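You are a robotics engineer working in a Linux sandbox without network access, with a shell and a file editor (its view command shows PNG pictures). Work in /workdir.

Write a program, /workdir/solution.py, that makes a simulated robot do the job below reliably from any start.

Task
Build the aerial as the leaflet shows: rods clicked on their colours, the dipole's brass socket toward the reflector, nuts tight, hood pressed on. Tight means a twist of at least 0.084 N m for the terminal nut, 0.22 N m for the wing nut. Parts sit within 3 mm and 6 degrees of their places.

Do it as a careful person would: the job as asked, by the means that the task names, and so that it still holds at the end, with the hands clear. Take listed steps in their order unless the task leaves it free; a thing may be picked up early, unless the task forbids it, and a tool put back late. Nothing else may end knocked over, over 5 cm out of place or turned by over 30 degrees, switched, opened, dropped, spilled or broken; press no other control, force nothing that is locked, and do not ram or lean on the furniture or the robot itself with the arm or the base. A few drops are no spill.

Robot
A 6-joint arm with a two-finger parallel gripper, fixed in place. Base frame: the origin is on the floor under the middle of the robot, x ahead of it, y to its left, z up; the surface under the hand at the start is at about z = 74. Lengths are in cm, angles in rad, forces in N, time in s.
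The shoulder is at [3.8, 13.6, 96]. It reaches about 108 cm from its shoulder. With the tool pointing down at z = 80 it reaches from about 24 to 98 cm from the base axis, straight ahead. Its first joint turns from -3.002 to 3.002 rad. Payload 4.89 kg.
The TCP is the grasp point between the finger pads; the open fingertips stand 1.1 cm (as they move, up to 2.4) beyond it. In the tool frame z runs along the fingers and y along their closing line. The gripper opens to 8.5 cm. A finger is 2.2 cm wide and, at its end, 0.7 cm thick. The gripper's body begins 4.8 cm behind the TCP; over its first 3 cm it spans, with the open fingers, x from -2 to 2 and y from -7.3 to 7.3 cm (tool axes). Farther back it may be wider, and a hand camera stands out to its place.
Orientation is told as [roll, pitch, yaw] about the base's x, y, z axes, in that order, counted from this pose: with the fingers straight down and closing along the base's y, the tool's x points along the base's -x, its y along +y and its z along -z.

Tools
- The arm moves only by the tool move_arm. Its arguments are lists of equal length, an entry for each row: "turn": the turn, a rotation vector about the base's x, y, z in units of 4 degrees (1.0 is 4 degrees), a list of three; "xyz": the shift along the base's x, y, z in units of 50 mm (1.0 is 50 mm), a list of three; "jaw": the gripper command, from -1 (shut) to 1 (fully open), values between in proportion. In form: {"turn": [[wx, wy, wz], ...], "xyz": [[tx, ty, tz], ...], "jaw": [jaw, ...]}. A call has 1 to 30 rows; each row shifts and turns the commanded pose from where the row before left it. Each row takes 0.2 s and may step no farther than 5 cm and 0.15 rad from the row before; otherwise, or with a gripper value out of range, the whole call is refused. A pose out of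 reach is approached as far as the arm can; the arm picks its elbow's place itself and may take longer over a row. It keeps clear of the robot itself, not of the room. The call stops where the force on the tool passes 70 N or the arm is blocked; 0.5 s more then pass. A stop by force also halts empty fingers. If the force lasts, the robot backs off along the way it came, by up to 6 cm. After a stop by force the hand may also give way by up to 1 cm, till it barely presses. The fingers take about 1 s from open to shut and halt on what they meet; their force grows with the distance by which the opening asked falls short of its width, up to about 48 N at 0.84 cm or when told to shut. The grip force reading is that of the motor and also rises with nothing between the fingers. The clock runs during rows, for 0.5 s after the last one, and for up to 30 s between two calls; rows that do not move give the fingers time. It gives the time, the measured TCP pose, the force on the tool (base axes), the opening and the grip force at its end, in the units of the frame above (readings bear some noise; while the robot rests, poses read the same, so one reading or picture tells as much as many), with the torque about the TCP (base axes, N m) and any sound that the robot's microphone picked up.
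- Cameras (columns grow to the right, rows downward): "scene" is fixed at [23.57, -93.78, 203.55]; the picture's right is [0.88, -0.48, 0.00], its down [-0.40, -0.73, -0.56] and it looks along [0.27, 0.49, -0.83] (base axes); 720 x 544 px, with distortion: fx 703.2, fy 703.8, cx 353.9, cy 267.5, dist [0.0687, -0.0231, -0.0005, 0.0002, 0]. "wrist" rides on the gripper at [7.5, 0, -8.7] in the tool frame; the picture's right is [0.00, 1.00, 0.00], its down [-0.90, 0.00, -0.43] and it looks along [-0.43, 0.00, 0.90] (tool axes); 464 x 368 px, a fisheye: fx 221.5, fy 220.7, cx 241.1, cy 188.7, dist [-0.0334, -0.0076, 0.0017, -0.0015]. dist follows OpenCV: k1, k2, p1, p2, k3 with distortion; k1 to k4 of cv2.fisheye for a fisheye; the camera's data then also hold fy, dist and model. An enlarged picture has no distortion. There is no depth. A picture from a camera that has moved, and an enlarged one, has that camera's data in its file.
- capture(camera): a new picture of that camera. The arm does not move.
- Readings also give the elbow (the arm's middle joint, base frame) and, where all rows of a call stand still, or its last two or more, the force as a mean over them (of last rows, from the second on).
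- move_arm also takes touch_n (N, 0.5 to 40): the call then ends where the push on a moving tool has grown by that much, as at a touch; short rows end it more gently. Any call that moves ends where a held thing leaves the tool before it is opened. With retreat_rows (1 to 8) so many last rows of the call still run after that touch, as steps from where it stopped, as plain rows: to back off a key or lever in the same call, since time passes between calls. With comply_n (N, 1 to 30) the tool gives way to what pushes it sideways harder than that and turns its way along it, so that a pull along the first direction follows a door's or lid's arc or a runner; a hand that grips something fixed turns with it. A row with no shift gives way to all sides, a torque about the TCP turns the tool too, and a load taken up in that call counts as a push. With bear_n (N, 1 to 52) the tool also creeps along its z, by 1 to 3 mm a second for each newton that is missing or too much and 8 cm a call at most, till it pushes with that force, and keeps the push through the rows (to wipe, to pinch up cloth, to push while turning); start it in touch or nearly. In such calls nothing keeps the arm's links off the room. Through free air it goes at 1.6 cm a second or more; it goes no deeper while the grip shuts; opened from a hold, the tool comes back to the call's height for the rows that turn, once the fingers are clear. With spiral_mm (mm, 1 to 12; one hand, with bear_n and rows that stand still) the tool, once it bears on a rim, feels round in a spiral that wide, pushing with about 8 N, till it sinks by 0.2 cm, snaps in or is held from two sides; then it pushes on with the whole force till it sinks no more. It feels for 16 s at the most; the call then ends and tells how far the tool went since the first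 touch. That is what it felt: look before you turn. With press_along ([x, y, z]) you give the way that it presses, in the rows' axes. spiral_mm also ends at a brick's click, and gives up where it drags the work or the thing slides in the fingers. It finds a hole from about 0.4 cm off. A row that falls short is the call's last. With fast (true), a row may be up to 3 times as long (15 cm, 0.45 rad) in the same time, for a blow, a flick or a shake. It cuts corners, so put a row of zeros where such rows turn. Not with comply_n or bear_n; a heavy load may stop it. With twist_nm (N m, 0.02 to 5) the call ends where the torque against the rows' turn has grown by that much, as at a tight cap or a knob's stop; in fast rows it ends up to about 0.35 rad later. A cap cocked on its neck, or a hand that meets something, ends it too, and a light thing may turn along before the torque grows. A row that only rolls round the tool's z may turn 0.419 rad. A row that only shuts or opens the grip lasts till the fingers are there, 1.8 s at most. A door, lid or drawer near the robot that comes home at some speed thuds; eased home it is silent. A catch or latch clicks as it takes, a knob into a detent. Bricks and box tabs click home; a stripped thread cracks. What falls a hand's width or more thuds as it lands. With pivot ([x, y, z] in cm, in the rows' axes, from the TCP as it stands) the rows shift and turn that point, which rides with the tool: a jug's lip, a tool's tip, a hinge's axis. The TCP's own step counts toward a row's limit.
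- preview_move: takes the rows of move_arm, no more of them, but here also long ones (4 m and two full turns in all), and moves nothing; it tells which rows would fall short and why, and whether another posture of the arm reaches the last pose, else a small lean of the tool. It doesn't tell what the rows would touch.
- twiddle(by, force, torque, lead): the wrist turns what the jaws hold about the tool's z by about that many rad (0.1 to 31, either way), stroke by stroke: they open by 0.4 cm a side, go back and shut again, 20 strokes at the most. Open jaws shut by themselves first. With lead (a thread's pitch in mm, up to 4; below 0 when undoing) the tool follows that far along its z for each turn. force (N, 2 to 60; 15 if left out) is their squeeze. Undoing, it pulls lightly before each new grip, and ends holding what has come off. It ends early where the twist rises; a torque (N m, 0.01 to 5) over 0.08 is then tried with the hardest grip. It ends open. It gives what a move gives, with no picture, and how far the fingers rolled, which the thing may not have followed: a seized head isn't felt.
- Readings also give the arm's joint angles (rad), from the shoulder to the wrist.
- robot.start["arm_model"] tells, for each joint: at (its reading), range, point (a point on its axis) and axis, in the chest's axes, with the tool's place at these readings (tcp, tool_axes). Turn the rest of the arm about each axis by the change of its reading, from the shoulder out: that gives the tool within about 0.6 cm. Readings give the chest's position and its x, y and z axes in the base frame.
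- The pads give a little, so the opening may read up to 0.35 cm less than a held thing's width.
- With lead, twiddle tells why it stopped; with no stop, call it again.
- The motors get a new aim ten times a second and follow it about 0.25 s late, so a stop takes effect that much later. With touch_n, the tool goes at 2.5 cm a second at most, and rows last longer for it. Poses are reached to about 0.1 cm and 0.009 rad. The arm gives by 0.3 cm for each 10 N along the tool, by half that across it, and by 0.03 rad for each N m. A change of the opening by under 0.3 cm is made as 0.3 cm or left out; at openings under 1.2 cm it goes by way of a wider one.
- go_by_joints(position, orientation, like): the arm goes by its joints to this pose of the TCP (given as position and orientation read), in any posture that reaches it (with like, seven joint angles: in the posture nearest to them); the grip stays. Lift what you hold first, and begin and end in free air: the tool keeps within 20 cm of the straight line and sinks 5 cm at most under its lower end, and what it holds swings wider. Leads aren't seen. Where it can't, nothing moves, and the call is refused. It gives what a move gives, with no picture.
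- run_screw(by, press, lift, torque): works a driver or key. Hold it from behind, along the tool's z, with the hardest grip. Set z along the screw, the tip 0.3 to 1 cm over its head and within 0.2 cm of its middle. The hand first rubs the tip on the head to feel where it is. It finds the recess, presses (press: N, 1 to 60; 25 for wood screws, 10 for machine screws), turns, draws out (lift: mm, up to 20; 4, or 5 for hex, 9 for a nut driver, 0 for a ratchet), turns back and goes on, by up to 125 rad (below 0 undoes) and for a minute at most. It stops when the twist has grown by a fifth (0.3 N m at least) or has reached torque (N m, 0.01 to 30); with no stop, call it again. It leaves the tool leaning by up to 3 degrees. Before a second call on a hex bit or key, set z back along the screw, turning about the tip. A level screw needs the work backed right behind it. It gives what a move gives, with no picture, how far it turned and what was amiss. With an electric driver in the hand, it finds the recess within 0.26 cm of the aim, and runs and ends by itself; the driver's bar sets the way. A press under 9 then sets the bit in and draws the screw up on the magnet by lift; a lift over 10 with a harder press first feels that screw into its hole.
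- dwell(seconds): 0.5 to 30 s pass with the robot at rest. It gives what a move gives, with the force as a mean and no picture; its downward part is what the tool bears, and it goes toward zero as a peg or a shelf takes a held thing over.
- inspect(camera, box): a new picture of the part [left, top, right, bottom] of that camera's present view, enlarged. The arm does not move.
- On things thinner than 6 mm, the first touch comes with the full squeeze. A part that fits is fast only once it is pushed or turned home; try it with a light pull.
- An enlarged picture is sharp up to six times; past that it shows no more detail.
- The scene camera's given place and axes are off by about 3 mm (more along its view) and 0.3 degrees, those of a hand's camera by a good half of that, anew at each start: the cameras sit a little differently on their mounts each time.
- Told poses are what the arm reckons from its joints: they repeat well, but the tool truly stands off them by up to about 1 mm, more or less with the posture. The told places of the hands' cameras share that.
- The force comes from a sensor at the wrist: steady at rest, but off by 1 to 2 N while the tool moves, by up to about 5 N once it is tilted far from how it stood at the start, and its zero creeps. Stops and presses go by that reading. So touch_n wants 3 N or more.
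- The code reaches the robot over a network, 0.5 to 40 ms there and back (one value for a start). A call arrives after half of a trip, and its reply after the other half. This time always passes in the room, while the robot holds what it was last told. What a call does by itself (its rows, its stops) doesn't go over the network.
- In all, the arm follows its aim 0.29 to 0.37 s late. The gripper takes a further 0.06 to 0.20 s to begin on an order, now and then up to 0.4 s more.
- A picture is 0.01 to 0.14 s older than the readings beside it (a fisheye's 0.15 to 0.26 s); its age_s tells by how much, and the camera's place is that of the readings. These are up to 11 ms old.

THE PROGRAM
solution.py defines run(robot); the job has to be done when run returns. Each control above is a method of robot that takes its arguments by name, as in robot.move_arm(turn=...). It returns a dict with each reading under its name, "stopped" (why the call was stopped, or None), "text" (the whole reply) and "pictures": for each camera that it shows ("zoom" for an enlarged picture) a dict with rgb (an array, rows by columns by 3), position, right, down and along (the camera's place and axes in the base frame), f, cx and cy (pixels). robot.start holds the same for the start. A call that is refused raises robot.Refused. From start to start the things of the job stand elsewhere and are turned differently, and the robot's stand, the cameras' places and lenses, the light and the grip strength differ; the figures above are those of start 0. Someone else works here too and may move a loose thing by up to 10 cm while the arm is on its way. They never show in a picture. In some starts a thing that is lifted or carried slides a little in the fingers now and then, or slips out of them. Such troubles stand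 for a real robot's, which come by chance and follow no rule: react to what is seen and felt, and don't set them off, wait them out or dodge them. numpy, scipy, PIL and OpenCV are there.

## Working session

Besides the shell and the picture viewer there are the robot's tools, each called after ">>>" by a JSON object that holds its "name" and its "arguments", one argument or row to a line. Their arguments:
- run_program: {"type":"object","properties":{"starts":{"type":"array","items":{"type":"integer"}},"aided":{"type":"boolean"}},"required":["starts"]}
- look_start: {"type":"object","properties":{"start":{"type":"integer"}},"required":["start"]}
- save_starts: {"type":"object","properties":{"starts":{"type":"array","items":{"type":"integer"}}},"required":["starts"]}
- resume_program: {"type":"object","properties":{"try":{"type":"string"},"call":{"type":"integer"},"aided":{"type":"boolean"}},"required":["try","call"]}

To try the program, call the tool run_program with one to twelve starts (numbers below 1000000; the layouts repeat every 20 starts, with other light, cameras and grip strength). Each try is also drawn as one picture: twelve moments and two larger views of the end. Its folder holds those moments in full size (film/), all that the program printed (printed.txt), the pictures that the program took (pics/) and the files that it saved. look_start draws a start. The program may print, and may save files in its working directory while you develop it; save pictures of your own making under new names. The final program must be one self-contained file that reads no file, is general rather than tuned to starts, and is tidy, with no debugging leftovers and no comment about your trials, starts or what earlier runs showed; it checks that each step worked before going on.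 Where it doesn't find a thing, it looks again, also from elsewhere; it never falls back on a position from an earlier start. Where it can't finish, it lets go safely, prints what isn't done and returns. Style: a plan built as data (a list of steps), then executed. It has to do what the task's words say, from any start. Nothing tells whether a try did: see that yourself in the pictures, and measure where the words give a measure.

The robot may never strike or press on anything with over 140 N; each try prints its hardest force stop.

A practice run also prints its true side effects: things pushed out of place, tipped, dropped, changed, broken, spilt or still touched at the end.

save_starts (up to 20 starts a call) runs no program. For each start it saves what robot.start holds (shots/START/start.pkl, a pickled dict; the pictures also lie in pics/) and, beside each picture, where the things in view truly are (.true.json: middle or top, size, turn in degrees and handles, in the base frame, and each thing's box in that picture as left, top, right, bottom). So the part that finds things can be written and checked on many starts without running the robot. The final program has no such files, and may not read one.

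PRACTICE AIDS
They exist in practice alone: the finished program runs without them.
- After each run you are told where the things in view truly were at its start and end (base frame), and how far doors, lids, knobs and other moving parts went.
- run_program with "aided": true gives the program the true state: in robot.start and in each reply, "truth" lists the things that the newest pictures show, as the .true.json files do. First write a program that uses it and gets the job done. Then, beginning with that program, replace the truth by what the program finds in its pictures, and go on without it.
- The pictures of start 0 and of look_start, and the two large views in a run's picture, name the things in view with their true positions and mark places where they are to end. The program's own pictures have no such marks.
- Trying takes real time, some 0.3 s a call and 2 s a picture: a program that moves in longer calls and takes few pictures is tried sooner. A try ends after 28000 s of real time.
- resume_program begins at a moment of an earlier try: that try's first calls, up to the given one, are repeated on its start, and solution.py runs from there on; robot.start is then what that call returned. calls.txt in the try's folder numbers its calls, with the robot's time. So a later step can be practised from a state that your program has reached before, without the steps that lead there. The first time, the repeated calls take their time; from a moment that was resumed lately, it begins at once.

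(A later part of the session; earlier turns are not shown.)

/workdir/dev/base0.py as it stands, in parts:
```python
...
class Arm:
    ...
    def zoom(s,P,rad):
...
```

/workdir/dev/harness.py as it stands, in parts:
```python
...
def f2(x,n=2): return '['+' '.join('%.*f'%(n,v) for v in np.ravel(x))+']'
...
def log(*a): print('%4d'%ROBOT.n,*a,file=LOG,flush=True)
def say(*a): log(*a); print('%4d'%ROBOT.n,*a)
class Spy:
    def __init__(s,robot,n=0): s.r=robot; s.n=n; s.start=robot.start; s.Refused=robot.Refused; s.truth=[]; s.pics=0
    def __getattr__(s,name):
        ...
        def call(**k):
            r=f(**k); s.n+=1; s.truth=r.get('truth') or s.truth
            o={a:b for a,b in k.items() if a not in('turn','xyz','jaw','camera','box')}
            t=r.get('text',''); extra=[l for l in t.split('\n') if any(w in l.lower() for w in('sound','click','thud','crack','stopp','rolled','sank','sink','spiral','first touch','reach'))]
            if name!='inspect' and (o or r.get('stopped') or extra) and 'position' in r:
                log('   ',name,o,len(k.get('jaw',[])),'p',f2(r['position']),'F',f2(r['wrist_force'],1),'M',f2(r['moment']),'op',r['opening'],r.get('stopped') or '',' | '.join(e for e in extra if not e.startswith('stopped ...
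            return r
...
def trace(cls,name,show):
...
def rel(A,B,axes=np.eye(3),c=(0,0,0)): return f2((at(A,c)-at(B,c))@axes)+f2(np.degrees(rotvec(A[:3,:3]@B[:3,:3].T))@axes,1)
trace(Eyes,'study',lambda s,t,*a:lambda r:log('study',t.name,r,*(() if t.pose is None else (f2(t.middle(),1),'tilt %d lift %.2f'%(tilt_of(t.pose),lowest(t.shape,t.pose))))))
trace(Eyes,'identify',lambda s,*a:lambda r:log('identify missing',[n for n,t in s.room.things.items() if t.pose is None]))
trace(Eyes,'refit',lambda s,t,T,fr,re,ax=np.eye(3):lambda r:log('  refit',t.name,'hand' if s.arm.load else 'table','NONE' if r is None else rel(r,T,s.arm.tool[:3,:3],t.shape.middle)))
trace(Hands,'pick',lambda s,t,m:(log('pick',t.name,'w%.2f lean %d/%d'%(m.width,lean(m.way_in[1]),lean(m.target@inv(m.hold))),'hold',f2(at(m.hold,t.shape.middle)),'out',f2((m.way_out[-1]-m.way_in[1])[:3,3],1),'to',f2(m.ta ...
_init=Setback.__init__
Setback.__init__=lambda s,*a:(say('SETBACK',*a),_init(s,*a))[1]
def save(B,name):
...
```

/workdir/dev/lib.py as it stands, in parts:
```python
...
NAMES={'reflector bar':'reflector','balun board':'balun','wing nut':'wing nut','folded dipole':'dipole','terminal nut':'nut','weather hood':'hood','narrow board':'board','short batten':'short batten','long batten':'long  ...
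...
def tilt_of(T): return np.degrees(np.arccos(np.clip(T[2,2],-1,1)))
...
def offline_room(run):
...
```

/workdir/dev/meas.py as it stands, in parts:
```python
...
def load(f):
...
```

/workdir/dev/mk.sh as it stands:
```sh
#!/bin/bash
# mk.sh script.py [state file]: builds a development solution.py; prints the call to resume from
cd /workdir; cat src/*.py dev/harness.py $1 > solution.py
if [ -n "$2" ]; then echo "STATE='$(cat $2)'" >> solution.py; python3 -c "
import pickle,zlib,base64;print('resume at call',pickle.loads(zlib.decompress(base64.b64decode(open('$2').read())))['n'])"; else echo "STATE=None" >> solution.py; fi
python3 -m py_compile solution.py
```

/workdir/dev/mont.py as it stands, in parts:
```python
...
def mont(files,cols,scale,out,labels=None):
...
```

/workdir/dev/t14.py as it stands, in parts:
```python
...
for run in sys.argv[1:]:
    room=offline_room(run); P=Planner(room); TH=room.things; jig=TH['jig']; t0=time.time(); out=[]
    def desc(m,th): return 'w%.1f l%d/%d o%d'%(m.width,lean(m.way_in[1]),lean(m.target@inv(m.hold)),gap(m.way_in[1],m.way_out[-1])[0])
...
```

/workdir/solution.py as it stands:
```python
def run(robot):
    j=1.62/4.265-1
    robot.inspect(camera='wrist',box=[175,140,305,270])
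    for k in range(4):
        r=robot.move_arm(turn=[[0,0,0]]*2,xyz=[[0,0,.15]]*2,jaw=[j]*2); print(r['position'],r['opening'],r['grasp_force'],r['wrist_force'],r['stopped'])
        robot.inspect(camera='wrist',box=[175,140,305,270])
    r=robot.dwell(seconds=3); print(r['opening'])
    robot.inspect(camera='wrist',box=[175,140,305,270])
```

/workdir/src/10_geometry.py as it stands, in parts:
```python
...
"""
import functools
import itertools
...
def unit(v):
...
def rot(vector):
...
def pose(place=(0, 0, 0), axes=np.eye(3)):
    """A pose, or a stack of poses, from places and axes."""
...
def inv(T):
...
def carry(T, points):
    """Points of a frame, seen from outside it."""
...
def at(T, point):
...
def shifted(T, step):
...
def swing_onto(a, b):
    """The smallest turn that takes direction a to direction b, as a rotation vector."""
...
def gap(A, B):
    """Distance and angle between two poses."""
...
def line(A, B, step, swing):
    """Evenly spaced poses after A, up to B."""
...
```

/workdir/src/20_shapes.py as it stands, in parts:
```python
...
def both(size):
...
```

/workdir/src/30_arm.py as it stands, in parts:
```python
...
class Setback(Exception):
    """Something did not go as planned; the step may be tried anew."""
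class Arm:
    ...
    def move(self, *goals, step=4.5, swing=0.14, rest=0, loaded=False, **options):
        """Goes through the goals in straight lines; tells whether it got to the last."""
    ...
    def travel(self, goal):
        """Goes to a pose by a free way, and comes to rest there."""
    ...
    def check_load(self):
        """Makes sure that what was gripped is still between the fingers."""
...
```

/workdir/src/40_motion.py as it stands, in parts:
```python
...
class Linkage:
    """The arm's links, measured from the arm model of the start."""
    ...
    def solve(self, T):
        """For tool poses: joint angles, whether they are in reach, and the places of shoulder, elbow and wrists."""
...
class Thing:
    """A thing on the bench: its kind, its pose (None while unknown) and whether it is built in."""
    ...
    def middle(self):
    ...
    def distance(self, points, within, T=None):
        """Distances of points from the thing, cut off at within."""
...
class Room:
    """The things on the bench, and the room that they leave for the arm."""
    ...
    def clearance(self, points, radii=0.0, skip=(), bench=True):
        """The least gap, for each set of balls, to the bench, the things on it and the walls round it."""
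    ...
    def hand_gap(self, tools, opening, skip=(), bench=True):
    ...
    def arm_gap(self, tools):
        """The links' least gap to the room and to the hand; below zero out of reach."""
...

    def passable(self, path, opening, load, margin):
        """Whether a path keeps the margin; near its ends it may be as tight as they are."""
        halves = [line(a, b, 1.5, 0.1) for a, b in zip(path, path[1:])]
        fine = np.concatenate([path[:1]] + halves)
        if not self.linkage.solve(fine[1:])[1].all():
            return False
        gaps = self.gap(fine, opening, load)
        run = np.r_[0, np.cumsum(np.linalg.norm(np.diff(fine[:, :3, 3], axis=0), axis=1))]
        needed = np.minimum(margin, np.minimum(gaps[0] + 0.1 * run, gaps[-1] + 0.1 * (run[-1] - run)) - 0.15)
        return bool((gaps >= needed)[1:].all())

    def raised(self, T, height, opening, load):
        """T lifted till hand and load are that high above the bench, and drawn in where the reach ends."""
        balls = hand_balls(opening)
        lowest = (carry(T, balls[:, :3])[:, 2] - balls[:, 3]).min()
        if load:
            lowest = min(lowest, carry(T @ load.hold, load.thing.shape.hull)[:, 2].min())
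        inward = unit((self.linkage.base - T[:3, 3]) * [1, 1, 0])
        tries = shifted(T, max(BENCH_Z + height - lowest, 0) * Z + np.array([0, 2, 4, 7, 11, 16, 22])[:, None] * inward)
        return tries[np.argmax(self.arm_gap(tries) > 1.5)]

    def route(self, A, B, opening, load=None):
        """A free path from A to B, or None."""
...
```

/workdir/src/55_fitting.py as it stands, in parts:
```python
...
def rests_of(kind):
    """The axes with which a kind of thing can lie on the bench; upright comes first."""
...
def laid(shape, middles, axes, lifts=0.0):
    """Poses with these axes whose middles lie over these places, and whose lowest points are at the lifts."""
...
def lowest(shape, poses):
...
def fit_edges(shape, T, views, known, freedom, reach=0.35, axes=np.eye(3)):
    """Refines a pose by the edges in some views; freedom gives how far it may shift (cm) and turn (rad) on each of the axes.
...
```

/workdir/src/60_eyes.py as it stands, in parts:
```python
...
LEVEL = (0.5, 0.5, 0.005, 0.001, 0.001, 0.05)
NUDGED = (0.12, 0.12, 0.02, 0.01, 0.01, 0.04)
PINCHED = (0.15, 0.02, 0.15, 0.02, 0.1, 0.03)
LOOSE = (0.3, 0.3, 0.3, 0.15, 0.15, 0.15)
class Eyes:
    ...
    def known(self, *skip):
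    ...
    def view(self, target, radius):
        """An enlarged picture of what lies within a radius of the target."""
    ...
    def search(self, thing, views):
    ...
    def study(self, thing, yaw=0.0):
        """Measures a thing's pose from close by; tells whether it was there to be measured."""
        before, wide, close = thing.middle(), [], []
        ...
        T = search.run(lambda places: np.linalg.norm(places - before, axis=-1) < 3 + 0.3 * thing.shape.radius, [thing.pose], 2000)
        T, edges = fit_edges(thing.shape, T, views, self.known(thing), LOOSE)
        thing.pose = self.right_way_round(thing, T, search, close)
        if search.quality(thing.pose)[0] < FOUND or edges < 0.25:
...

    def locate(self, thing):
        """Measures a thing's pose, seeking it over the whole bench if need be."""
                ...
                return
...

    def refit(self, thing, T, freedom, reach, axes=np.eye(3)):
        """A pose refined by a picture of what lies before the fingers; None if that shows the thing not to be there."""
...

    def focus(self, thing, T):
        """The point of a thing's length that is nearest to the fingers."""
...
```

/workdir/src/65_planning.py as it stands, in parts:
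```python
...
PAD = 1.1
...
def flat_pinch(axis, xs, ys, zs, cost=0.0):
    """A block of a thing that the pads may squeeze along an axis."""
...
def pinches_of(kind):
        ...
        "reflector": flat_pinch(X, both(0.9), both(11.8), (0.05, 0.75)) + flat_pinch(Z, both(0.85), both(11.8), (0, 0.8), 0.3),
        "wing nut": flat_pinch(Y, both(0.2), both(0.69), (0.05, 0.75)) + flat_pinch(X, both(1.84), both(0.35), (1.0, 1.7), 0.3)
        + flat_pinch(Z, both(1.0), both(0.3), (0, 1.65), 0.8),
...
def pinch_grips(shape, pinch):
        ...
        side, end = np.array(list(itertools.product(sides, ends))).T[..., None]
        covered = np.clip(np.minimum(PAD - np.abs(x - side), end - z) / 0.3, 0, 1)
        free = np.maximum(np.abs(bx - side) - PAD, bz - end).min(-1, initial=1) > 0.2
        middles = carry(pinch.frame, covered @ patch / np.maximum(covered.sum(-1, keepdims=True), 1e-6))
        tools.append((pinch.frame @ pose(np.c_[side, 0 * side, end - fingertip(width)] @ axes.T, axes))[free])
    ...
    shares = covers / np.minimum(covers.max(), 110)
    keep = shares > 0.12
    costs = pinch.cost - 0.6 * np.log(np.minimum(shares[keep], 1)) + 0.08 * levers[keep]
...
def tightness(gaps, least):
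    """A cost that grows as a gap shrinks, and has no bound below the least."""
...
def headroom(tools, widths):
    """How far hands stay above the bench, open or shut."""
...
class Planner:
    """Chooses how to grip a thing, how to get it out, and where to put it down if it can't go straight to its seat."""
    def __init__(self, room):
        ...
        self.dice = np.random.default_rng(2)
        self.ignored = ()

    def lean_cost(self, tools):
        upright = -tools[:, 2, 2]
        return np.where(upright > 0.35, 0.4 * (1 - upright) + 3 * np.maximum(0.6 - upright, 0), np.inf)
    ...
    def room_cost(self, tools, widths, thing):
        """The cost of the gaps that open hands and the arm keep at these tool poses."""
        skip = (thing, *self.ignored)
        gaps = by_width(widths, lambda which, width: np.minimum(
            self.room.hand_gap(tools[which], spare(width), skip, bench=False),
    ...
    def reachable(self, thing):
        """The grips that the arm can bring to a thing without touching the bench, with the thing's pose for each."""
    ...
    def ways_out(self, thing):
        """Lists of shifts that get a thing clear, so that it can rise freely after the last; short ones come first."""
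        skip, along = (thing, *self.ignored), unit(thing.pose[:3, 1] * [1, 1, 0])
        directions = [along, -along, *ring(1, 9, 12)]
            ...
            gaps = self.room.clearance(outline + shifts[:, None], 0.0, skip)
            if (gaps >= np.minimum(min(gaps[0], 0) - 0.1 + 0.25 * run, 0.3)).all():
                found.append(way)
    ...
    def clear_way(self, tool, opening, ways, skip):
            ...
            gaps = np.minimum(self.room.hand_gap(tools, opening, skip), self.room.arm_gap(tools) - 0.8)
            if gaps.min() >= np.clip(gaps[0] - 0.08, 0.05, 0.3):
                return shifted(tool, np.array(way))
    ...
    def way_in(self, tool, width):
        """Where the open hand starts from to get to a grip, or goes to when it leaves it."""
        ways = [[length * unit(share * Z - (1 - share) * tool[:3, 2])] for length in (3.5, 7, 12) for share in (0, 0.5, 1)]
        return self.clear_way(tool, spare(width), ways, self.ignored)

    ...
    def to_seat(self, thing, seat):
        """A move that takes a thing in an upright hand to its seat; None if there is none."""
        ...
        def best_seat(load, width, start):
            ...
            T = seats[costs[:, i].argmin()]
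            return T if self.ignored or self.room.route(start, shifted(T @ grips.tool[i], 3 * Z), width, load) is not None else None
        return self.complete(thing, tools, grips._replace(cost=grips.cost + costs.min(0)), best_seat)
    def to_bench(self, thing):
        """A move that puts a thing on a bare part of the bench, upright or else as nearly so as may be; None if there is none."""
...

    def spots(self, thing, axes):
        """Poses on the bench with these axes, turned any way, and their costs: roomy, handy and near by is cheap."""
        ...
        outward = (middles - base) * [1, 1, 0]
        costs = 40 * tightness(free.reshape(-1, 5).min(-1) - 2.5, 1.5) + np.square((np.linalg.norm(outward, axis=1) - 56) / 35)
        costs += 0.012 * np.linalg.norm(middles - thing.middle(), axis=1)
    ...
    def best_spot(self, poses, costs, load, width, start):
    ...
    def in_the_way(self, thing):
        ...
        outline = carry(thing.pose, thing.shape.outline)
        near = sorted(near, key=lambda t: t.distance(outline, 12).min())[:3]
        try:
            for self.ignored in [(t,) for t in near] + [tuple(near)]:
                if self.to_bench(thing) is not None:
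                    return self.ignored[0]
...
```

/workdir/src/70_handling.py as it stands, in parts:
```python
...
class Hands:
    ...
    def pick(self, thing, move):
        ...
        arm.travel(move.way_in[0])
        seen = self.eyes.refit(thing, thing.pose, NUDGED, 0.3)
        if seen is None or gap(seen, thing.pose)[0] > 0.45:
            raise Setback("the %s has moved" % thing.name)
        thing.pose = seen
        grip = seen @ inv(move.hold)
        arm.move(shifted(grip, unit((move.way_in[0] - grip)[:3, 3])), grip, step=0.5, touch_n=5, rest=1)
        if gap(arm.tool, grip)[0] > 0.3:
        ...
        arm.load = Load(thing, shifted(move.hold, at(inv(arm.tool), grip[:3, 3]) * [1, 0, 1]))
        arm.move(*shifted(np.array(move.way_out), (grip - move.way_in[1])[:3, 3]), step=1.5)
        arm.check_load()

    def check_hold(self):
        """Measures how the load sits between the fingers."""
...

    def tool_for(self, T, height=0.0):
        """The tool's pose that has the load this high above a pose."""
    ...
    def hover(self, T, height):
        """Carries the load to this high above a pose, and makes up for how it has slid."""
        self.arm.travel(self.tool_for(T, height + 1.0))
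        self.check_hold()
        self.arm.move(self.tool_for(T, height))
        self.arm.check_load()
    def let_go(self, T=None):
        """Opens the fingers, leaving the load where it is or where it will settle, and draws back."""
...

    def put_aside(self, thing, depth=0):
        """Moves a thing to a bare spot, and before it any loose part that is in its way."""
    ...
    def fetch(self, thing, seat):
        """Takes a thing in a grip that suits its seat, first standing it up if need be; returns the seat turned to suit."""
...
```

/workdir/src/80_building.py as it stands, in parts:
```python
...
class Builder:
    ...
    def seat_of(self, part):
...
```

View /workdir/tmp/m1.png

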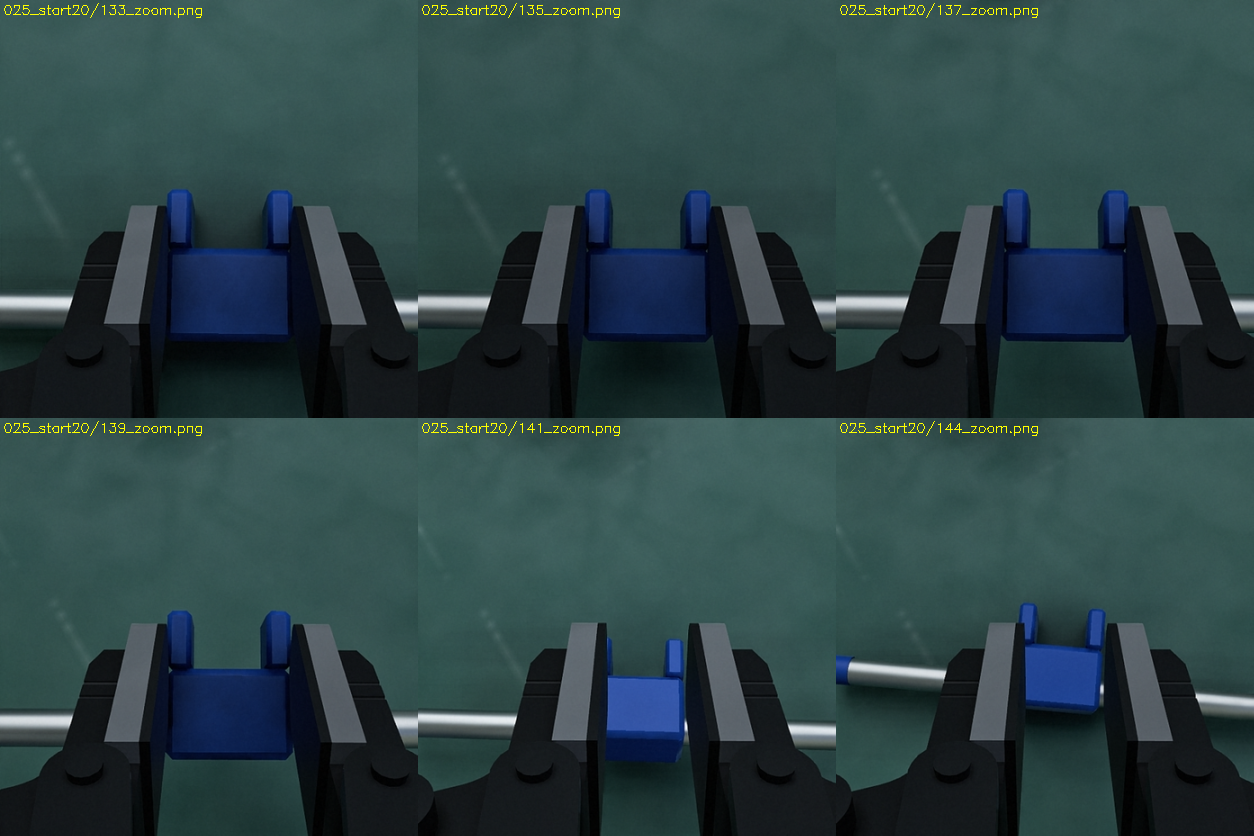

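```bash
cd /workdir && cat > dev/t16.py <<'E'
exec(open('/workdir/dev/lib.py').read())
import cProfile,pstats
room=offline_room('runs/023_start50'); P=Planner(room); TH=room.things; jig=TH['jig']
def go():
    for n in ('red rod','yellow rod','first nut','reflector'):
        th=TH[n]; t0=time.time(); m=P.to_seat(th,jig.pose@pose(SEATS[n])); t1=time.time(); m=P.to_bench(th); print(n,t1-t0,time.time()-t1,tilt_of(m.target),m.target[:3,3].round(0),m.target[:3,2].round(1))
        if n=='red rod':
            th.pose=m.target; tools,grips=P.reachable(th); axes=np.eye(3); there=laid(th.shape,np.zeros(3),axes)@grips.tool
            costs=grips.cost+P.lean_cost(there)+0.3*tightness(headroom(there,grips.width),.1); f=np.isfinite(costs); print('flips',f.sum(),np.isfinite(P.room_cost(tools[f],grips.width[f],th)).sum(),np.sort(room.arm_gap(tools[f]))[::-1][:5],np.sort(room.hand_gap(tools[f],3.5,(th,),False))[::-1][:5])
cProfile.run('go()','tmp/prof'); pstats.Stats('tmp/prof').sort_stats('cumtime').print_stats(22)
E
timeout 500 python3 dev/t16.py | cut -c1-150 | grep -v '^$' | sed 's/<string>://'
```

```text
red rod 0.5487735271453857 0.7174744606018066 89.99999999999999 [45. 23. 75.] [ 0.7 -0.7  0. ]
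flips 32 17 [3. 3. 3. 3. 3.] [3.         3.         3.         3.         2.38377093]
yellow rod 0.5383923053741455 0.536768913269043 0.0 [42. 41. 75.] [0. 0. 1.]
first nut 0.11177778244018555 0.35758066177368164 0.0 [ 39. -34.  74.] [0. 0. 1.]
reflector 1.2700762748718262 0.5332791805267334 0.0 [ 74. -37.  75.] [0. 0. 1.]
Mon Dec 28 22:39:16 2026    tmp/prof
         345841 function calls (345799 primitive calls) in 4.684 seconds
   Ordered by: cumulative time
   List reduced from 288 to 22 due to restriction <22>
   ncalls  tottime  percall  cumtime  percall filename:lineno(function)
        1    0.000    0.000    4.684    4.684 {built-in method builtins.exec}
        1    0.000    0.000    4.684    4.684 1(<module>)
        1    0.002    0.002    4.684    4.684 /workdir/dev/t16.py:4(go)
        4    0.002    0.000    2.469    0.617 1516(to_seat)
        6    0.001    0.000    2.234    0.372 1499(complete)
        4    0.006    0.001    2.145    0.536 1532(to_bench)
      596    0.309    0.001    2.104    0.004 539(distance)
      185    0.049    0.000    2.097    0.011 583(clearance)
        9    0.097    0.011    1.960    0.218 1451(reachable)
    27929    1.796    0.000    1.796    0.000 {method 'reduce' of 'numpy.ufunc' objects}
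       28    0.003    0.000    1.781    0.064 1403(by_width)
       51    0.002    0.000    1.726    0.034 597(hand_gap)
       13    0.000    0.000    1.664    0.128 1438(room_cost)
       15    0.001    0.000    1.621    0.108 1441(<lambda>)
        4    0.044    0.011    1.612    0.403 1381(grips_of)
       22    0.001    0.000    1.561    0.071 1384(<genexpr>)
       18    1.100    0.061    1.560    0.087 1355(pinch_grips)
     5865    0.004    0.000    1.271    0.000 {method 'max' of 'numpy.ndarray' objects}
        4    0.000    0.000    1.060    0.265 1540(<lambda>)
      340    0.191    0.001    0.755    0.002 211(distances)
        4    0.001    0.000    0.672    0.168 1561(best_spot)
```

```bash
cd /workdir && python3 - <<'E'
s=open('src/65_planning.py').read()
s=s.replace("np.clip(gaps[0] - 0.08, 0.05, 0.3)","np.clip(gaps[0] - 0.3, 0.08, 0.25)")
s=s.replace('''    def spots(self, thing, axes):''','''    def spot_for(self, load, tool, width):
        """A bare spot for what the hand holds, in the rest that is nearest to how it hangs; None if there is none."""
        load.thing.pose = tool @ load.hold
        axes = max(rests_of(load.thing.kind), key=lambda axes: axes[2] @ load.thing.pose[2, :3])
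        return self.best_spot(*self.spots(load.thing, axes), load, width, tool)

    def spots(self, thing, axes):''')
open('src/65_planning.py','w').write(s)
s=open('src/60_eyes.py').read()
s=s.replace('''        T, edges = fit_edges(thing.shape, T, views, self.known(thing), LOOSE)
''','''        T, edges = self.settled(thing, *fit_edges(thing.shape, T, views, self.known(thing), LOOSE), views)
''')
s=s.replace('''    def locate(self, thing):''','''    def settled(self, thing, T, edges, views):
        """The pose laid flat on the bench, where that fits the edges about as well and clashes with nothing."""
        upward = T[:3, :3] @ max(rests_of(thing.kind)[:, 2], key=lambda up: up @ T[2, :3])
        if upward[2] < 0.985 or lowest(thing.shape, T) > 0.3:
            return T, edges
        flat = laid(thing.shape, at(T, thing.shape.middle), rot(swing_onto(upward, Z)) @ T[:3, :3])
        flat, share = fit_edges(thing.shape, flat, views, self.known(thing), (0.3, 0.3, 0.02, 0.001, 0.001, 0.1), 0.2)
        free = self.room.clearance(carry(flat, thing.shape.outline), 0.0, (thing,), bench=False) > -0.1
        return (flat, share) if free and share > 0.85 * edges else (T, edges)

    def locate(self, thing):''')
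open('src/60_eyes.py','w').write(s)
s=open('src/70_handling.py').read()
s=s.replace('''    def put_aside(self''','''    def free(self):
        """Puts down on a bare spot whatever the hand still holds."""
        arm = self.arm
        if arm.load:
            arm.move(shifted(arm.aim, 3.5 * Z), step=1.0)
            arm.check_load()
            spot = self.planner.spot_for(arm.load, arm.aim, arm.opening)
            if spot is None:
                raise Setback("there is no room for the %s" % arm.load.thing.name)
            arm.travel(self.tool_for(spot, 2.0))
            arm.move(self.tool_for(spot, -1.0), step=0.15, touch_n=3)
            self.let_go()

    def put_aside(self''')
open('src/70_handling.py','w').write(s)
E
cat >> dev/harness.py <<'E'
def retry(B,f,*a):
    for k in range(4):
        try: B.hands.free(); return f(*a)
        except Setback: pass
    raise RuntimeError('gave up')
def height(B,seat): return (B.arm.tool@B.arm.load.hold-seat)[:3,3]
def snap(B,p,r=3): B.eyes.view(p,r)
E
cat > dev/s1.py <<'E'
def script(B):
    T=B.things; a=B.arm; H=B.hands; retry(B,B.clear,T['jig']); save(B,'clear')
    def go():
        B.seat=seat=H.fetch(T['reflector'],B.seat_of(T['reflector'])); H.hover(seat,2.2)
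    retry(B,go); save(B,'refl'); seat=B.seat
    a.move(H.tool_for(seat,-.05),step=.2,touch_n=4); say(f2(height(B,seat)))
    if height(B,seat)[2]>.3: a.move(a.aim,rest=9,bear_n=8,spiral_mm=4); say(f2(height(B,seat)),a.reply['text'][-500:])
    H.let_go(seat); T['reflector'].built=True; snap(B,seat[:3,3]); save(B,'refl done')
    def go():
        B.seat=seat=H.fetch(T['wing nut'],B.seat_of(T['wing nut'])); H.hover(seat,1.4)
    retry(B,go); save(B,'wing')
E
dev/mk.sh dev/s1.py runs/024_start20/state_found.txt
```

```text
resume at call 48
```

>>> {"name": "resume_program", "arguments": {
  "try": "024_start20",
  "call": 48
}}

```text
start 20: the program crashed; ended at 492 s after 290 calls; force stops 0; side effects: wj wing nut is still touched; picture: runs/026_start20/film.png
truly, at the start (base frame, cm): reflector bar middle [51.2, -50.9, 75.0], turned -173.0 degrees; balun board middle [73.3, -10.9, 74.6], turned -63.0 degrees; wing nut middle [55.7, -36.3, 74.7], turned 161.0 degrees; folded dipole middle [53.4, -20.0, 76.1], turned -129.0 degrees; terminal nut middle [80.7, -59.1, 74.6], turned -151.0 degrees; terminal nut middle [70.7, -29.0, 74.6], turned -158.0 degrees; weather hood middle [66.8, -51.0, 76.1], turned 162.0 degrees; director rod middle [73.0, 49.0, 75.0], turned 93.0 degrees; director rod middle [77.2, 43.6, 75.0], turned 49.0 degrees; director rod middle [73.6, 6.1, 75.0], turned 92.0 degrees; director rod middle [62.3, 30.6, 75.0], turned 163.0 degrees; director rod middle [53.7, 5.4, 75.0], turned 56.0 degrees; short batten middle [62.8, -35.0, 75.2], turned -90.0 degrees
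truly, at the end (base frame, cm): reflector bar middle [66.3, 12.7, 79.8], turned -90.0 degrees; balun board middle [51.7, 25.0, 74.6], turned -134.0 degrees; wing nut middle [48.9, -32.0, 76.5], turned 135.0 degrees; folded dipole middle [51.7, -14.0, 76.1], turned -165.0 degrees; terminal nut middle [80.7, -59.1, 74.6], turned -151.0 degrees; terminal nut middle [70.7, -29.0, 74.6], turned -158.0 degrees; weather hood middle [66.8, -51.0, 76.1], turned 162.0 degrees; director rod middle [73.0, 49.0, 75.0], turned 93.0 degrees; director rod middle [77.2, 43.6, 75.0], turned 49.0 degrees; director rod middle [73.6, 6.1, 75.0], turned 92.0 degrees; director rod middle [62.3, 30.6, 75.0], turned 163.0 degrees; director rod middle [48.7, 9.9, 75.5], turned 14.0 degrees; short batten middle [62.8, -35.0, 75.2], turned -90.0 degrees; narrow board middle [64.2, -47.2, 74.4], turned -93.0 degrees
 201 SETBACK the reflector slipped out of the fingers
 241 [0.04 -0.03 0.06]
 260 SETBACK the fingers did not close on the wing nut as they should
 277 SETBACK the fingers did not close on the wing nut as they should
 294 SETBACK the wing nut does not sit in the fingers as it should
 338 SETBACK the wing nut does not sit in the fingers as it should
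Traceback (most recent call last):
  File "solution.py", line 1777, in run
    script(B)
    ~~~~~~^^^
  File "solution.py", line 1795, in script
    retry(B,go); save(B,'wing')
    ~~~~~^^^^^^
  File "solution.py", line 1782, in retry
    raise RuntimeError('gave up')
RuntimeError: gave up
```

```bash
cd /workdir && cut -c1-260 $(ls -d runs/* | tail -1)/log.txt | grep -v "touch_n': 5\|dwell"
```

```text
  57 study dipole True [53.5 -19.9 76.1] tilt 0 lift -0.00
  57 pick dipole w4.20 lean 0/0 hold [-1.72 0.50 1.29] out [0.0 0.0 3.0] to [51.4 -14.1 75.2] tilt 0
  60   refit dipole table [0.02 -0.04 0.02][-0.1 0.3 -0.0]
  63   gripped 4.2
  65   refit dipole hand [0.05 0.04 -0.17][0.3 -1.0 1.0]
  67     move_arm {'touch_n': 3} 8 p [50.87 -12.64 77.49] F [0.4 0.3 0.9] M [-0.01 0.04 0.02] op 4.2 stopped in row 8: the force on the tool changed by as much as was asked; the commanded pose now lies on the row's line, as far along as the tool got 
  79 study balun True [73.4 -10.8 74.6] tilt 0 lift -0.04
  79 pick balun w1.80 lean 0/0 hold [0.42 0.00 2.23] out [0.0 0.0 3.0] to [51.9 25.0 74.0] tilt 0
  82   refit balun table [0.06 0.05 0.02][0.2 -0.6 -0.3]
  85   gripped 1.79
  87   refit balun hand [-0.08 0.13 0.25][-2.3 -1.7 0.5]
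  89     move_arm {'touch_n': 3} 8 p [52.09 24.68 76.99] F [-0.2 0.1 0.0] M [0.00 -0.05 0.02] op 1.79  
 100 study yellow rod True [73.6 6.2 75.0] tilt 89 lift 0.03
 109 study blue rod True [53.8 5.6 75.1] tilt 89 lift 0.07
 109 pick blue rod w2.52 lean 44/45 hold [0.94 0.00 2.55] out [0.0 0.0 3.0] to [48.9 10.0 75.2] tilt 0
 112   refit blue rod table [0.04 0.04 -0.03][0.1 0.8 -0.1]
 115   gripped 2.56
 117   refit blue rod hand [0.28 0.03 -0.03][0.8 5.2 0.7]
 119     move_arm {'touch_n': 3} 8 p [51.55 10.70 77.29] F [-0.5 -1.3 1.0] M [0.18 -0.17 -0.14] op 2.56 stopped in row 6: the force on the tool changed by as much as was asked; the commanded pose now lies on the row's line, as far along as the tool got 
 131 study yellow rod True [73.6 6.2 75.0] tilt 89 lift 0.04
 140 study dipole True [51.9 -14.0 76.1] tilt 0 lift -0.00
 140 pick dipole w4.20 lean 0/0 hold [1.72 0.50 1.29] out [0.0 0.0 3.0] to [51.4 -14.1 75.2] tilt 0
 143   refit dipole table [-0.03 0.01 0.02][-0.3 -0.7 -0.3]
 146   gripped 4.2
 148   refit dipole hand [0.03 0.10 -0.07][0.6 0.9 -0.0]
 150     move_arm {'touch_n': 3} 8 p [51.71 -15.81 77.41] F [0.7 -0.2 0.5] M [0.04 0.09 0.01] op 4.2 stopped in row 8: the force on the tool changed by as much as was asked; the commanded pose now lies on the row's line, as far along as the tool got 
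 162 study yellow rod True [73.6 6.2 75.0] tilt 89 lift -0.02
 171 study dipole True [51.9 -13.9 76.1] tilt 0 lift -0.02
 171 pick dipole w4.20 lean 0/0 hold [1.72 0.50 1.29] out [0.0 0.0 3.0] to [51.4 -14.1 75.2] tilt 0
 174   refit dipole table [-0.02 0.01 0.02][-0.3 -0.5 -0.1]
 177   gripped 4.2
 179   refit dipole hand [-0.00 0.10 -0.05][0.4 0.6 -0.8]
 181     move_arm {'touch_n': 3} 8 p [51.64 -15.71 77.44] F [0.8 -0.6 -0.1] M [0.08 0.09 0.01] op 4.2 stopped in row 8: the force on the tool changed by as much as was asked; the commanded pose now lies on the row's line, as far along as the tool got 
 184 === state clear
 193 study reflector True [51.3 -50.7 74.9] tilt 0 lift -0.05
 193 pick reflector w1.80 lean 0/0 hold [2.52 0.00 2.33] out [0.0 0.0 3.0] to [66.4 12.9 79.9] tilt 0
 196   refit reflector table [-0.03 0.00 0.02][-0.0 0.9 0.0]
 199   gripped 1.79
 200     move_arm {} 23 p [71.53 -5.55 88.36] F [0.6 0.1 -0.2] M [0.01 0.05 0.01] op 0.81 stopped in row 16: the held thing left the tool; the commanded pose is now the measured one 
 201 SETBACK the reflector slipped out of the fingers
 222 identify missing []
 231 study reflector True [74.3 -7.5 77.3] tilt 18 lift -0.01
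 231 pick reflector w1.80 lean 18/0 hold [-2.52 -0.00 2.33] out [0.0 0.0 3.0] to [66.4 12.9 79.9] tilt 0
 234   refit reflector table [-0.04 -0.01 -0.00][0.4 0.2 0.0]
 237   gripped 1.79
 239   refit reflector hand [-0.04 0.06 0.07][3.0 0.9 0.1]
 240 === state refl
 241     move_arm {'touch_n': 4} 12 p [63.82 12.67 82.15] F [-0.7 -0.3 2.2] M [0.01 0.01 0.01] op 1.79  
 241 [0.04 -0.03 0.06]
 244 === state refl done
 253 study wing nut True [55.7 -36.2 74.7] tilt 90 lift 0.04
 253 pick wing nut w3.68 lean 50/40 hold [0.19 0.00 2.48] out [0.0 0.0 3.0] to [48.9 -35.0 74.0] tilt 0
 256   refit wing nut table [0.20 0.00 -0.12][-0.2 0.2 -0.1]
 260 SETBACK the fingers did not close on the wing nut as they should
 270 study wing nut True [55.7 -36.3 74.6] tilt 119 lift 0.01
 270 pick wing nut w3.68 lean 1/30 hold [-1.05 -0.00 1.91] out [0.0 0.0 3.0] to [48.3 -32.6 74.7] tilt 89
 273   refit wing nut table [-0.02 -0.00 0.01][-0.1 -0.5 0.4]
 275     move_arm {} 3 p [56.17 -35.37 76.75] F [0.0 0.2 1.0] M [0.02 0.07 0.01] op 2.72 stopped in row 1: the held thing left the tool; the commanded pose is now the measured one 
 277 SETBACK the fingers did not close on the wing nut as they should
 286 study wing nut True [55.3 -36.5 74.6] tilt 90 lift -0.04
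 286 pick wing nut w1.65 lean 6/9 hold [-0.00 0.01 2.13] out [0.0 0.0 3.0] to [48.3 -32.6 74.7] tilt 89
 289   refit wing nut table [0.03 -0.00 0.01][0.1 1.1 0.1]
 292   gripped 1.72
 294   refit wing nut hand NONE
 294 SETBACK the wing nut does not sit in the fingers as it should
 297     move_arm {'touch_n': 3} 21 p [49.22 -32.24 76.72] F [0.2 -0.1 0.1] M [0.01 0.00 0.01] op 1.72 stopped in row 17: the force on the tool changed by as much as was asked; the commanded pose now lies on the row's line, as far along as the tool got 
 308 study wing nut True [49.1 -32.1 74.6] tilt 90 lift -0.06
 308 pick wing nut w1.65 lean 6/9 hold [0.00 0.01 2.13] out [0.0 0.0 3.0] to [48.3 -32.6 74.7] tilt 89
 311   refit wing nut table [-0.02 -0.01 -0.00][0.0 0.3 0.7]
 314   gripped 1.76
 316   refit wing nut hand [-0.06 0.10 0.18][3.9 -3.1 -0.6]
 318     move_arm {'touch_n': 3} 8 p [48.56 -31.98 76.76] F [0.4 0.0 0.2] M [-0.01 0.06 0.03] op 1.76 stopped in row 8: the force on the tool changed by as much as was asked; the commanded pose now lies on the row's line, as far along as the tool got 
 330 study wing nut True [48.7 -31.8 74.6] tilt 90 lift -0.06
 330 pick wing nut w1.65 lean 5/9 hold [-0.00 0.01 2.13] out [0.0 0.0 3.0] to [48.3 -32.6 74.7] tilt 89
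 333   refit wing nut table [0.02 0.00 0.01][0.3 0.9 0.1]
 336   gripped 1.72
 338   refit wing nut hand NONE
 338 SETBACK the wing nut does not sit in the fingers as it should
```

```bash
cd /workdir && R=runs/026_start20; grep -n "^25[3-9] \|^26[01] " $R/calls.txt | cut -c1-200; ls $R/pics/*zoom.png | wc -l; python3 - <<'E'
import glob,sys
sys.path.insert(0,'dev'); from mont import mont
F=sorted(glob.glob('runs/026_start20/pics/*zoom.png'),key=lambda f:int(f.split('/')[-1].split('_')[0]))
calls=[l.split() for l in open('runs/026_start20/calls.txt')]
I=[int(c[0]) for c in calls if c[-1]=='inspect'][-len(F):]
D=dict(zip(I,F)); sel=[n for n in I if 246<=n<=273 and n not in(246,249,252,263,266,269)]+[117,294,316]
mont([D[n] for n in sel],4,.7,'tmp/m1.png',[str(n) for n in sel])
E
```

```text
253:253 393.3 s inspect
254:254 395.4 s move_arm
255:255 398.9 s move_arm
256:256 398.9 s inspect
257:257 401.1 s move_arm
258:258 402.7 s move_arm
259:259 404.1 s move_arm
260:260 404.9 s move_arm
261:261 406.2 s move_arm
123
```

View /workdir/tmp/m1.png

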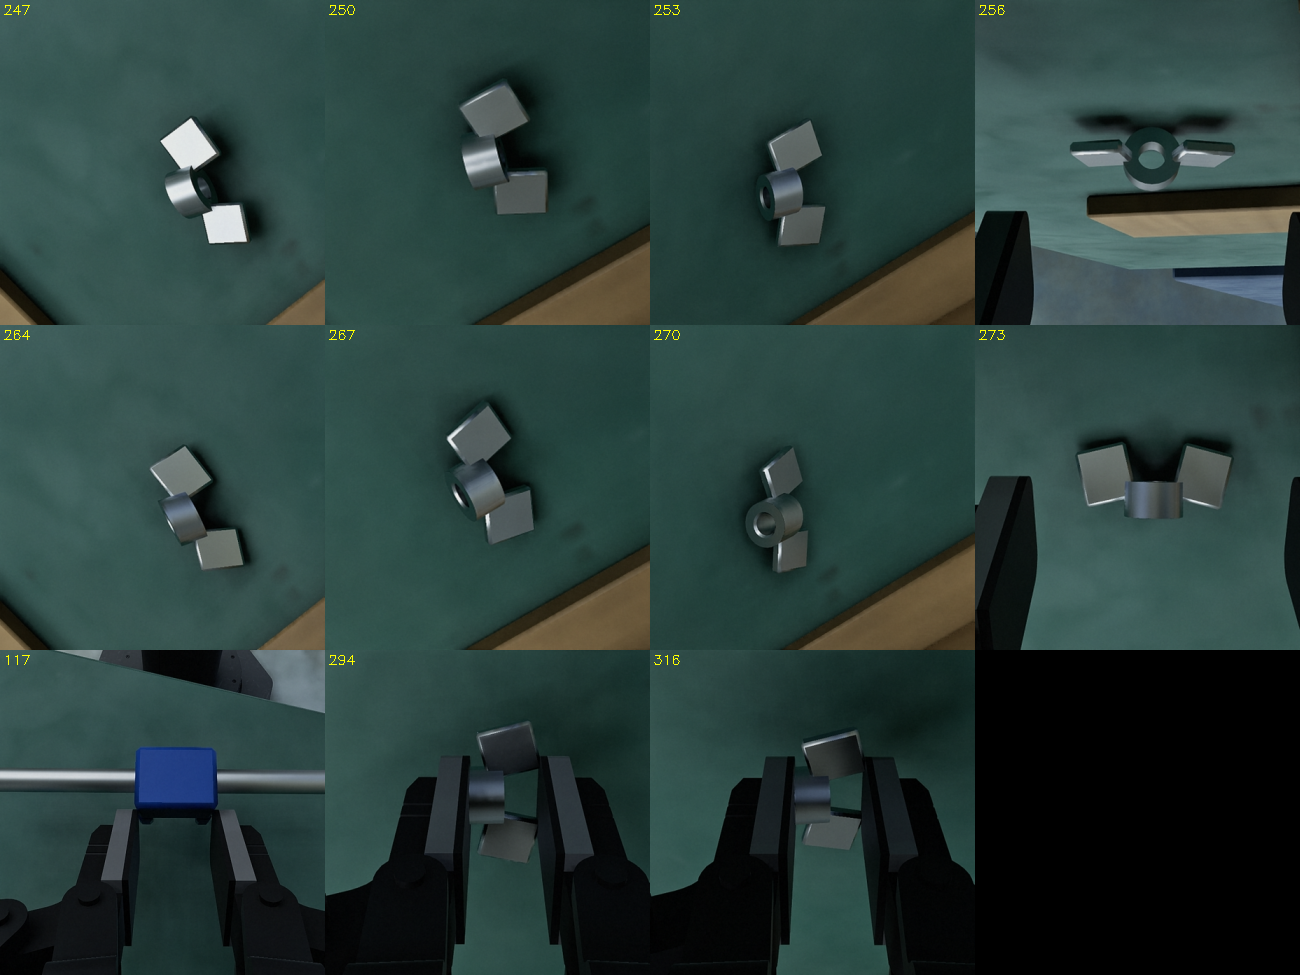

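```bash
cd /workdir && python3 - <<'E'
s=open('src/40_motion.py').read()
a=s.index('    def passable'); b=s.index('    def raised')
s=s[:a]+'''    def passable(self, path, opening, load, margin):
        """Whether a path keeps the margin; near its ends it may be as tight as they are."""
        fine = np.concatenate([path[:1]] + [line(a, b, 1.2, 0.1) for a, b in zip(path, path[1:])])
        if not self.linkage.solve(fine[1:])[1].all():
            return False
        gaps = self.gap(fine, opening, load)
        steps = np.diff(fine[:, :3] * [12, 12, 12, 1], axis=0)
        steps[:, 2, 3] = 0
        run = np.r_[0, np.cumsum(np.linalg.norm(steps, axis=(1, 2)))]
        first, last = np.minimum(gaps[[0, -1]] - 0.15, 0.25)
        return bool((gaps >= np.minimum(margin, np.minimum(first + 0.3 * run, last + 0.3 * (run[-1] - run))))[1:].all())

'''+s[b:]
open('src/40_motion.py','w').write(s)

s=open('src/65_planning.py').read()
s=s.replace('flat_pinch(X, both(1.84), both(0.35), (1.0, 1.7), 0.3)','flat_pinch(X, both(1.85), both(0.1), (1.35, 1.45), 0.3)')
s=s.replace('''        covered = np.clip(np.minimum(PAD - np.abs(x - side), end - z) / 0.3, 0, 1)
        free = np.maximum(np.abs(bx - side) - PAD, bz - end).min(-1, initial=1) > 0.2
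''','''        inside = np.minimum(PAD - np.abs(x - side), end - z)
        covered = np.clip(inside / 0.45, 0, 1)
        free = (np.maximum(np.abs(bx - side) - PAD, bz - end).min(-1, initial=1) > 0.2) & (inside.max(-1) > 0.29)
''').replace("keep = shares > 0.12","keep = shares > 0.1")
s=s.replace("0.25 * run, 0.3)).all()","0.2 * run, 0.5)).all()")
s=s.replace("        costs = 40 * tightness(free","        costs = (40 - 25 * (axes[2, 2] > 0.9)) * tightness(free")
s=s.replace("return T if self.ignored or self.room.route(start, shifted(T @ grips.tool[i], 3 * Z), width, load) is not None else None",
            "return T if self.room.route(start, shifted(T @ grips.tool[i], 3 * Z), width, load) is not None else None")
s=s.replace("            if self.ignored or self.room.route(","            if self.room.route(")
s=s.replace("        self.ignored = ()\n\n    def lean","\n    def lean").replace("        skip = (thing, *self.ignored)\n","        skip = (thing,)\n")
s=s.replace("skip, along = (thing, *self.ignored), unit","skip, along = (thing,), unit").replace("ways, self.ignored)","ways, ())").replace("(thing, *self.ignored)","(thing,)")
a=s.index('        try:\n            for self.ignored')
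s=s[:a]+'''        for group in [[t] for t in near] + [near]:
            rest = copy.copy(self.room)
            rest.things = {name: t for name, t in self.room.things.items() if t not in group}
            if Planner(rest).to_bench(thing) is not None:
                return group[0]
        return None
'''
s=s.replace("near = sorted(near, key=lambda t: t.distance(outline, 12).min())[:3]","near = sorted((t for t in near if t.distance(outline, 9).min() < 8), key=lambda t: t.distance(outline, 9).min())[:3]")
s=s.replace("[[t] for t in near] + [near]","[[t] for t in near] + [near] * (len(near) > 1)")
open('src/65_planning.py','w').write(s)
s=open('src/10_geometry.py').read().replace("import functools","import copy\nimport functools"); open('src/10_geometry.py','w').write(s)

s=open('src/60_eyes.py').read()
a=s.index('    def refit('); b=s.index('    def focus(')
s=s[:a]+'''    def still_there(self, thing):
        """Whether a picture of what lies before the fingers agrees with a thing's pose."""
        views = [self.view(self.focus(thing, thing.pose), min(thing.shape.radius + 1.5, 5))]
        T, edges = fit_edges(thing.shape, thing.pose, views, self.known(thing), NUDGED, 0.4, views[0].camera[:3, :3])
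        quality, seen = self.search(thing, views).quality(T)
        moved = np.linalg.norm(at(T, thing.shape.middle) - thing.middle())
        return seen < 0.15 or (quality > 0 and edges > 0.2 and moved < 0.35)

    def in_hand(self, thing, hold):
        """How a thing sits in the fingers: as supposed but for a small sideways error, unless it has clearly slid."""
        tool, shape, known = self.arm.tool, thing.shape, self.known(thing)
        views = [self.view(self.focus(thing, tool @ hold), min(shape.radius + 1.5, 5))]
        level = rot(swing_onto(Z, unit(tool[:3, 2] * -np.sign(tool[2, 2])))) if False else tool[:3, :3]
        near, share = fit_edges(shape, tool @ hold, views, known, PINCHED, 0.15, level)
        far, better = max((fit_edges(shape, tool @ hold, views, known, SLID, reach, level) for reach in (0.5, 1.2)),
                          key=lambda fit: fit[1])
        self.last = near, share, far, better
        return inv(tool) @ (far if better > 1.25 * share and better > 0.3 else near)

'''+s[b:]
s=s.replace("        level = rot(swing_onto(Z, unit(tool[:3, 2] * -np.sign(tool[2, 2])))) if False else tool[:3, :3]\n","        level = tool[:3, :3]\n")
a=s.index('NUDGED = '); b=s.index('LOOSE = ')
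s=s[:a]+'''NUDGED = (0.1, 0.1, 0.005, 0.003, 0.003, 0.01)
PINCHED = (0.02, 0.05, 0.002, 0.0005, 0.002, 0.0005)
SLID = (0.1, 0.05, 0.1, 0.0005, 0.05, 0.0005)
'''+s[b:]
open('src/60_eyes.py','w').write(s)
s=open('src/70_handling.py').read()
s=s.replace('''        seen = self.eyes.refit(thing, thing.pose, NUDGED, 0.3)
        if seen is None or gap(seen, thing.pose)[0] > 0.45:
            raise Setback("the %s has moved" % thing.name)
        thing.pose = seen
        grip = seen @ inv(move.hold)
''','''        if not self.eyes.still_there(thing):
            raise Setback("the %s has moved" % thing.name)
        grip = move.way_in[1]
''').replace("*shifted(np.array(move.way_out), (grip - move.way_in[1])[:3, 3])","*move.way_out")
a=s.index('    def check_hold'); b=s.index('    def tool_for')
s=s[:a]+s[b:]
s=s.replace("        self.check_hold()\n","        self.arm.load = self.arm.load._replace(hold=self.eyes.in_hand(*self.arm.load))\n")
open('src/70_handling.py','w').write(s)

s=open('dev/harness.py').read()
a=s.index("trace(Eyes,'study'"); b=s.index("trace(Hands,'pick'")
s=s[:a]+'''NAMES={'reflector bar':'reflector','balun board':'balun','wing nut':'wing nut','folded dipole':'dipole','terminal nut':'nut','weather hood':'hood'}
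def vs(t,T):
    c=[x for x in ROBOT.truth if 'size' in x and (NAMES.get(x['name'])==t.kind or x['name']=='director rod' and t.kind.endswith('rod') and abs(x['size'][1]-ROD_LENGTHS[t.kind[:-4]])<.1)]
    if not c or T is None: return ''
    m=at(T,t.shape.middle); x=min(c,key=lambda x:np.linalg.norm(m-x['centre'])); return 'ERR %s tilt %d/%d'%(f2(m-x['centre']),round(tilt_of(T)),x['tilt'])
trace(Eyes,'study',lambda s,t,*a:lambda r:log('study',t.name,r,*(() if t.pose is None else (f2(t.middle(),1),'tilt %d lift %.2f'%(tilt_of(t.pose),lowest(t.shape,t.pose)),vs(t,t.pose)))))
trace(Eyes,'identify',lambda s,*a:lambda r:log('identify missing',[n for n,t in s.room.things.items() if t.pose is None]))
trace(Eyes,'in_hand',lambda s,t,H:lambda r:log('  in_hand',t.name,'near',rel(s.last[0],s.arm.tool@H,s.arm.tool[:3,:3],t.shape.middle),'%.2f'%s.last[1],'far',rel(s.last[2],s.arm.tool@H,s.arm.tool[:3,:3],t.shape.middle),'%.2f'%s.last[3],vs(t,s.arm.tool@r)))
'''+s[b:]
s=s.replace("(o or r.get('stopped') or extra)","(o and o!={'touch_n':5} and name!='dwell' or r.get('stopped') or extra)").replace("r.get('stopped') or '',","(r.get('stopped') or '').split(';')[0].replace('the force on the tool changed by as much as was asked','touch'),")
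s=s.replace("lambda s,*a:(say('SETBACK',*a)","lambda s,*a:(say('SETBACK',*a,'op',ROBOT.op)").replace("s.n+=1;","s.n+=1; s.ops=(s.ops+[r.get('opening')])[-4:]; s.op=s.ops;").replace("s.pics=0","s.ops=s.op=[]")
open('dev/harness.py','w').write(s)
E
cat >> dev/lib.py <<'E'
def state_room(path):
    import zlib,base64
    d=pickle.loads(zlib.decompress(base64.b64decode(open(path).read()))); T={n:Thing(n,t['kind']) for n,t in d['th'].items()}
    for n,t in d['th'].items(): T[n].__dict__.update({k:v for k,v in t.items() if k!='shape'})
    L=Linkage.__new__(Linkage); L.__dict__.update(d['link']); room=Room(L,T); room.bench.pose=d['bench']; return room
def zooms(run):
    F=sorted(glob.glob(run+'/pics/*zoom.png'),key=lambda f:int(f.split('/')[-1].split('_')[0]))
    return dict(zip([int(l.split()[0]) for l in open(run+'/calls.txt') if l.split()[-1]=='inspect'][-len(F):],F))
E
cat > dev/z.py <<'E'
# z.py run cols scale calls... : montage of the zoom pictures of these calls (a-b ranges allowed)
import sys,glob; sys.path.insert(0,'/workdir/dev'); from mont import mont
run=sys.argv[1] if sys.argv[1]!='-' else sorted(glob.glob('/workdir/runs/*'))[-1]
F=sorted(glob.glob(run+'/pics/*zoom.png'),key=lambda f:int(f.split('/')[-1].split('_')[0]))
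D=dict(zip([int(l.split()[0]) for l in open(run+'/calls.txt') if l.split()[-1]=='inspect'][-len(F):],F)); sel=[]
for a in sys.argv[4:]:
    lo,hi=map(int,(a.split('-')*2)[:2]); sel+=[n for n in D if lo<=n<=hi]
mont([D[n] for n in sel],int(sys.argv[2]),float(sys.argv[3]),'/workdir/tmp/m1.png',[str(n) for n in sel])
E
sed -i 's/room=offline_room(run)/room=state_room(run) if run.endswith(".txt") else offline_room(run)/' dev/t14.py
dev/two.sh dev/t14.py runs/024_start20/state_found.txt runs/023_start50
```

```text
xt 118 clear dipole[1>0 w4.2 l1/0 o3]; clear balun[0>0 w1.8 l0/0 o3]; clear yellow rod[88>89 w2.5 l1/0 o2]; clear blue rod[89>0 w2.5 l44/45 o3]; reflec w1.8 l5/0 o3; wing n[94>89 w3.7 l5/0 o3][89>89 w3.7 l0/0 o3][89>89 w3.7 l0/0 o3][89>89 w3.7 l0/0 o3] FAILED; dipole w4.2 l0/0 o3; balun w1.8 l0/0 o3; first [89>0 w1.3 l54/34 o3] w1.3 l0/0 o3; second[153>89 w1.3 l19/65 o3][89>0 w1.3 l49/40 o3] w1.3 l0/0 o3; hood w4.2 l7/0 o3; red ro[85>89 w2.5 l0/4 o3][89>89 w2.5 l0/0 o3][89>89 w2.5 l0/0 o3][89>89 w2.5 l0/0 o3] FAILED; orange[93>89 w2.5 l3/0 o3][89>89 w2.5 l0/0 o3][89>89 w2.5 l0/0 o3][89>89 w2.5 l0/0 o3] FAILED; yellow[89>0 w2.5 l45/45 o3] w2.0 l0/0 o3; green [86>0 w2.5 l41/45 o3] w2.0 l0/0 o3; blue r w2.0 l0/0 o3
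50 119 clear balun[0>0 w1.3 l0/0 o3]; clear second nut[89>0 w1.3 l24/65 o3]; clear hood[0>0 w4.2 l0/0 o3]; clear red rod[88>89 w2.5 l1/0 o3]; clear yellow rod[89>89 w2.5 l0/0 o3]; reflec w1.8 l2/0 o3; wing n[89>0 w3.7 l54/34 o3] w3.7 l0/0 o3; dipole w4.2 l18/0 o3; balun w1.8 l0/0 o3; first [89>0 w1.3 l54/34 o3] w1.3 l0/0 o3; second w1.3 l0/0 o3; hood w4.2 l0/0 o3; red ro[89>0 w2.5 l44/45 o3] w2.0 l0/0 o3; orange[90>0 w2.5 l45/45 o3] w2.0 l0/0 o3; yellow[89>89 w2.5 l0/0 o3][89>89 w2.5 l0/0 o3][89>89 w2.5 l0/0 o3][89>89 w2.5 l0/0 o3] FAILED; green [87>0 w2.5 l42/45 o3] w2.0 l0/0 o3; blue r[87>89 w2.5 l2/0 o3][89>0 w2.5 l45/45 o3] w2.0 l0/0 o3
```

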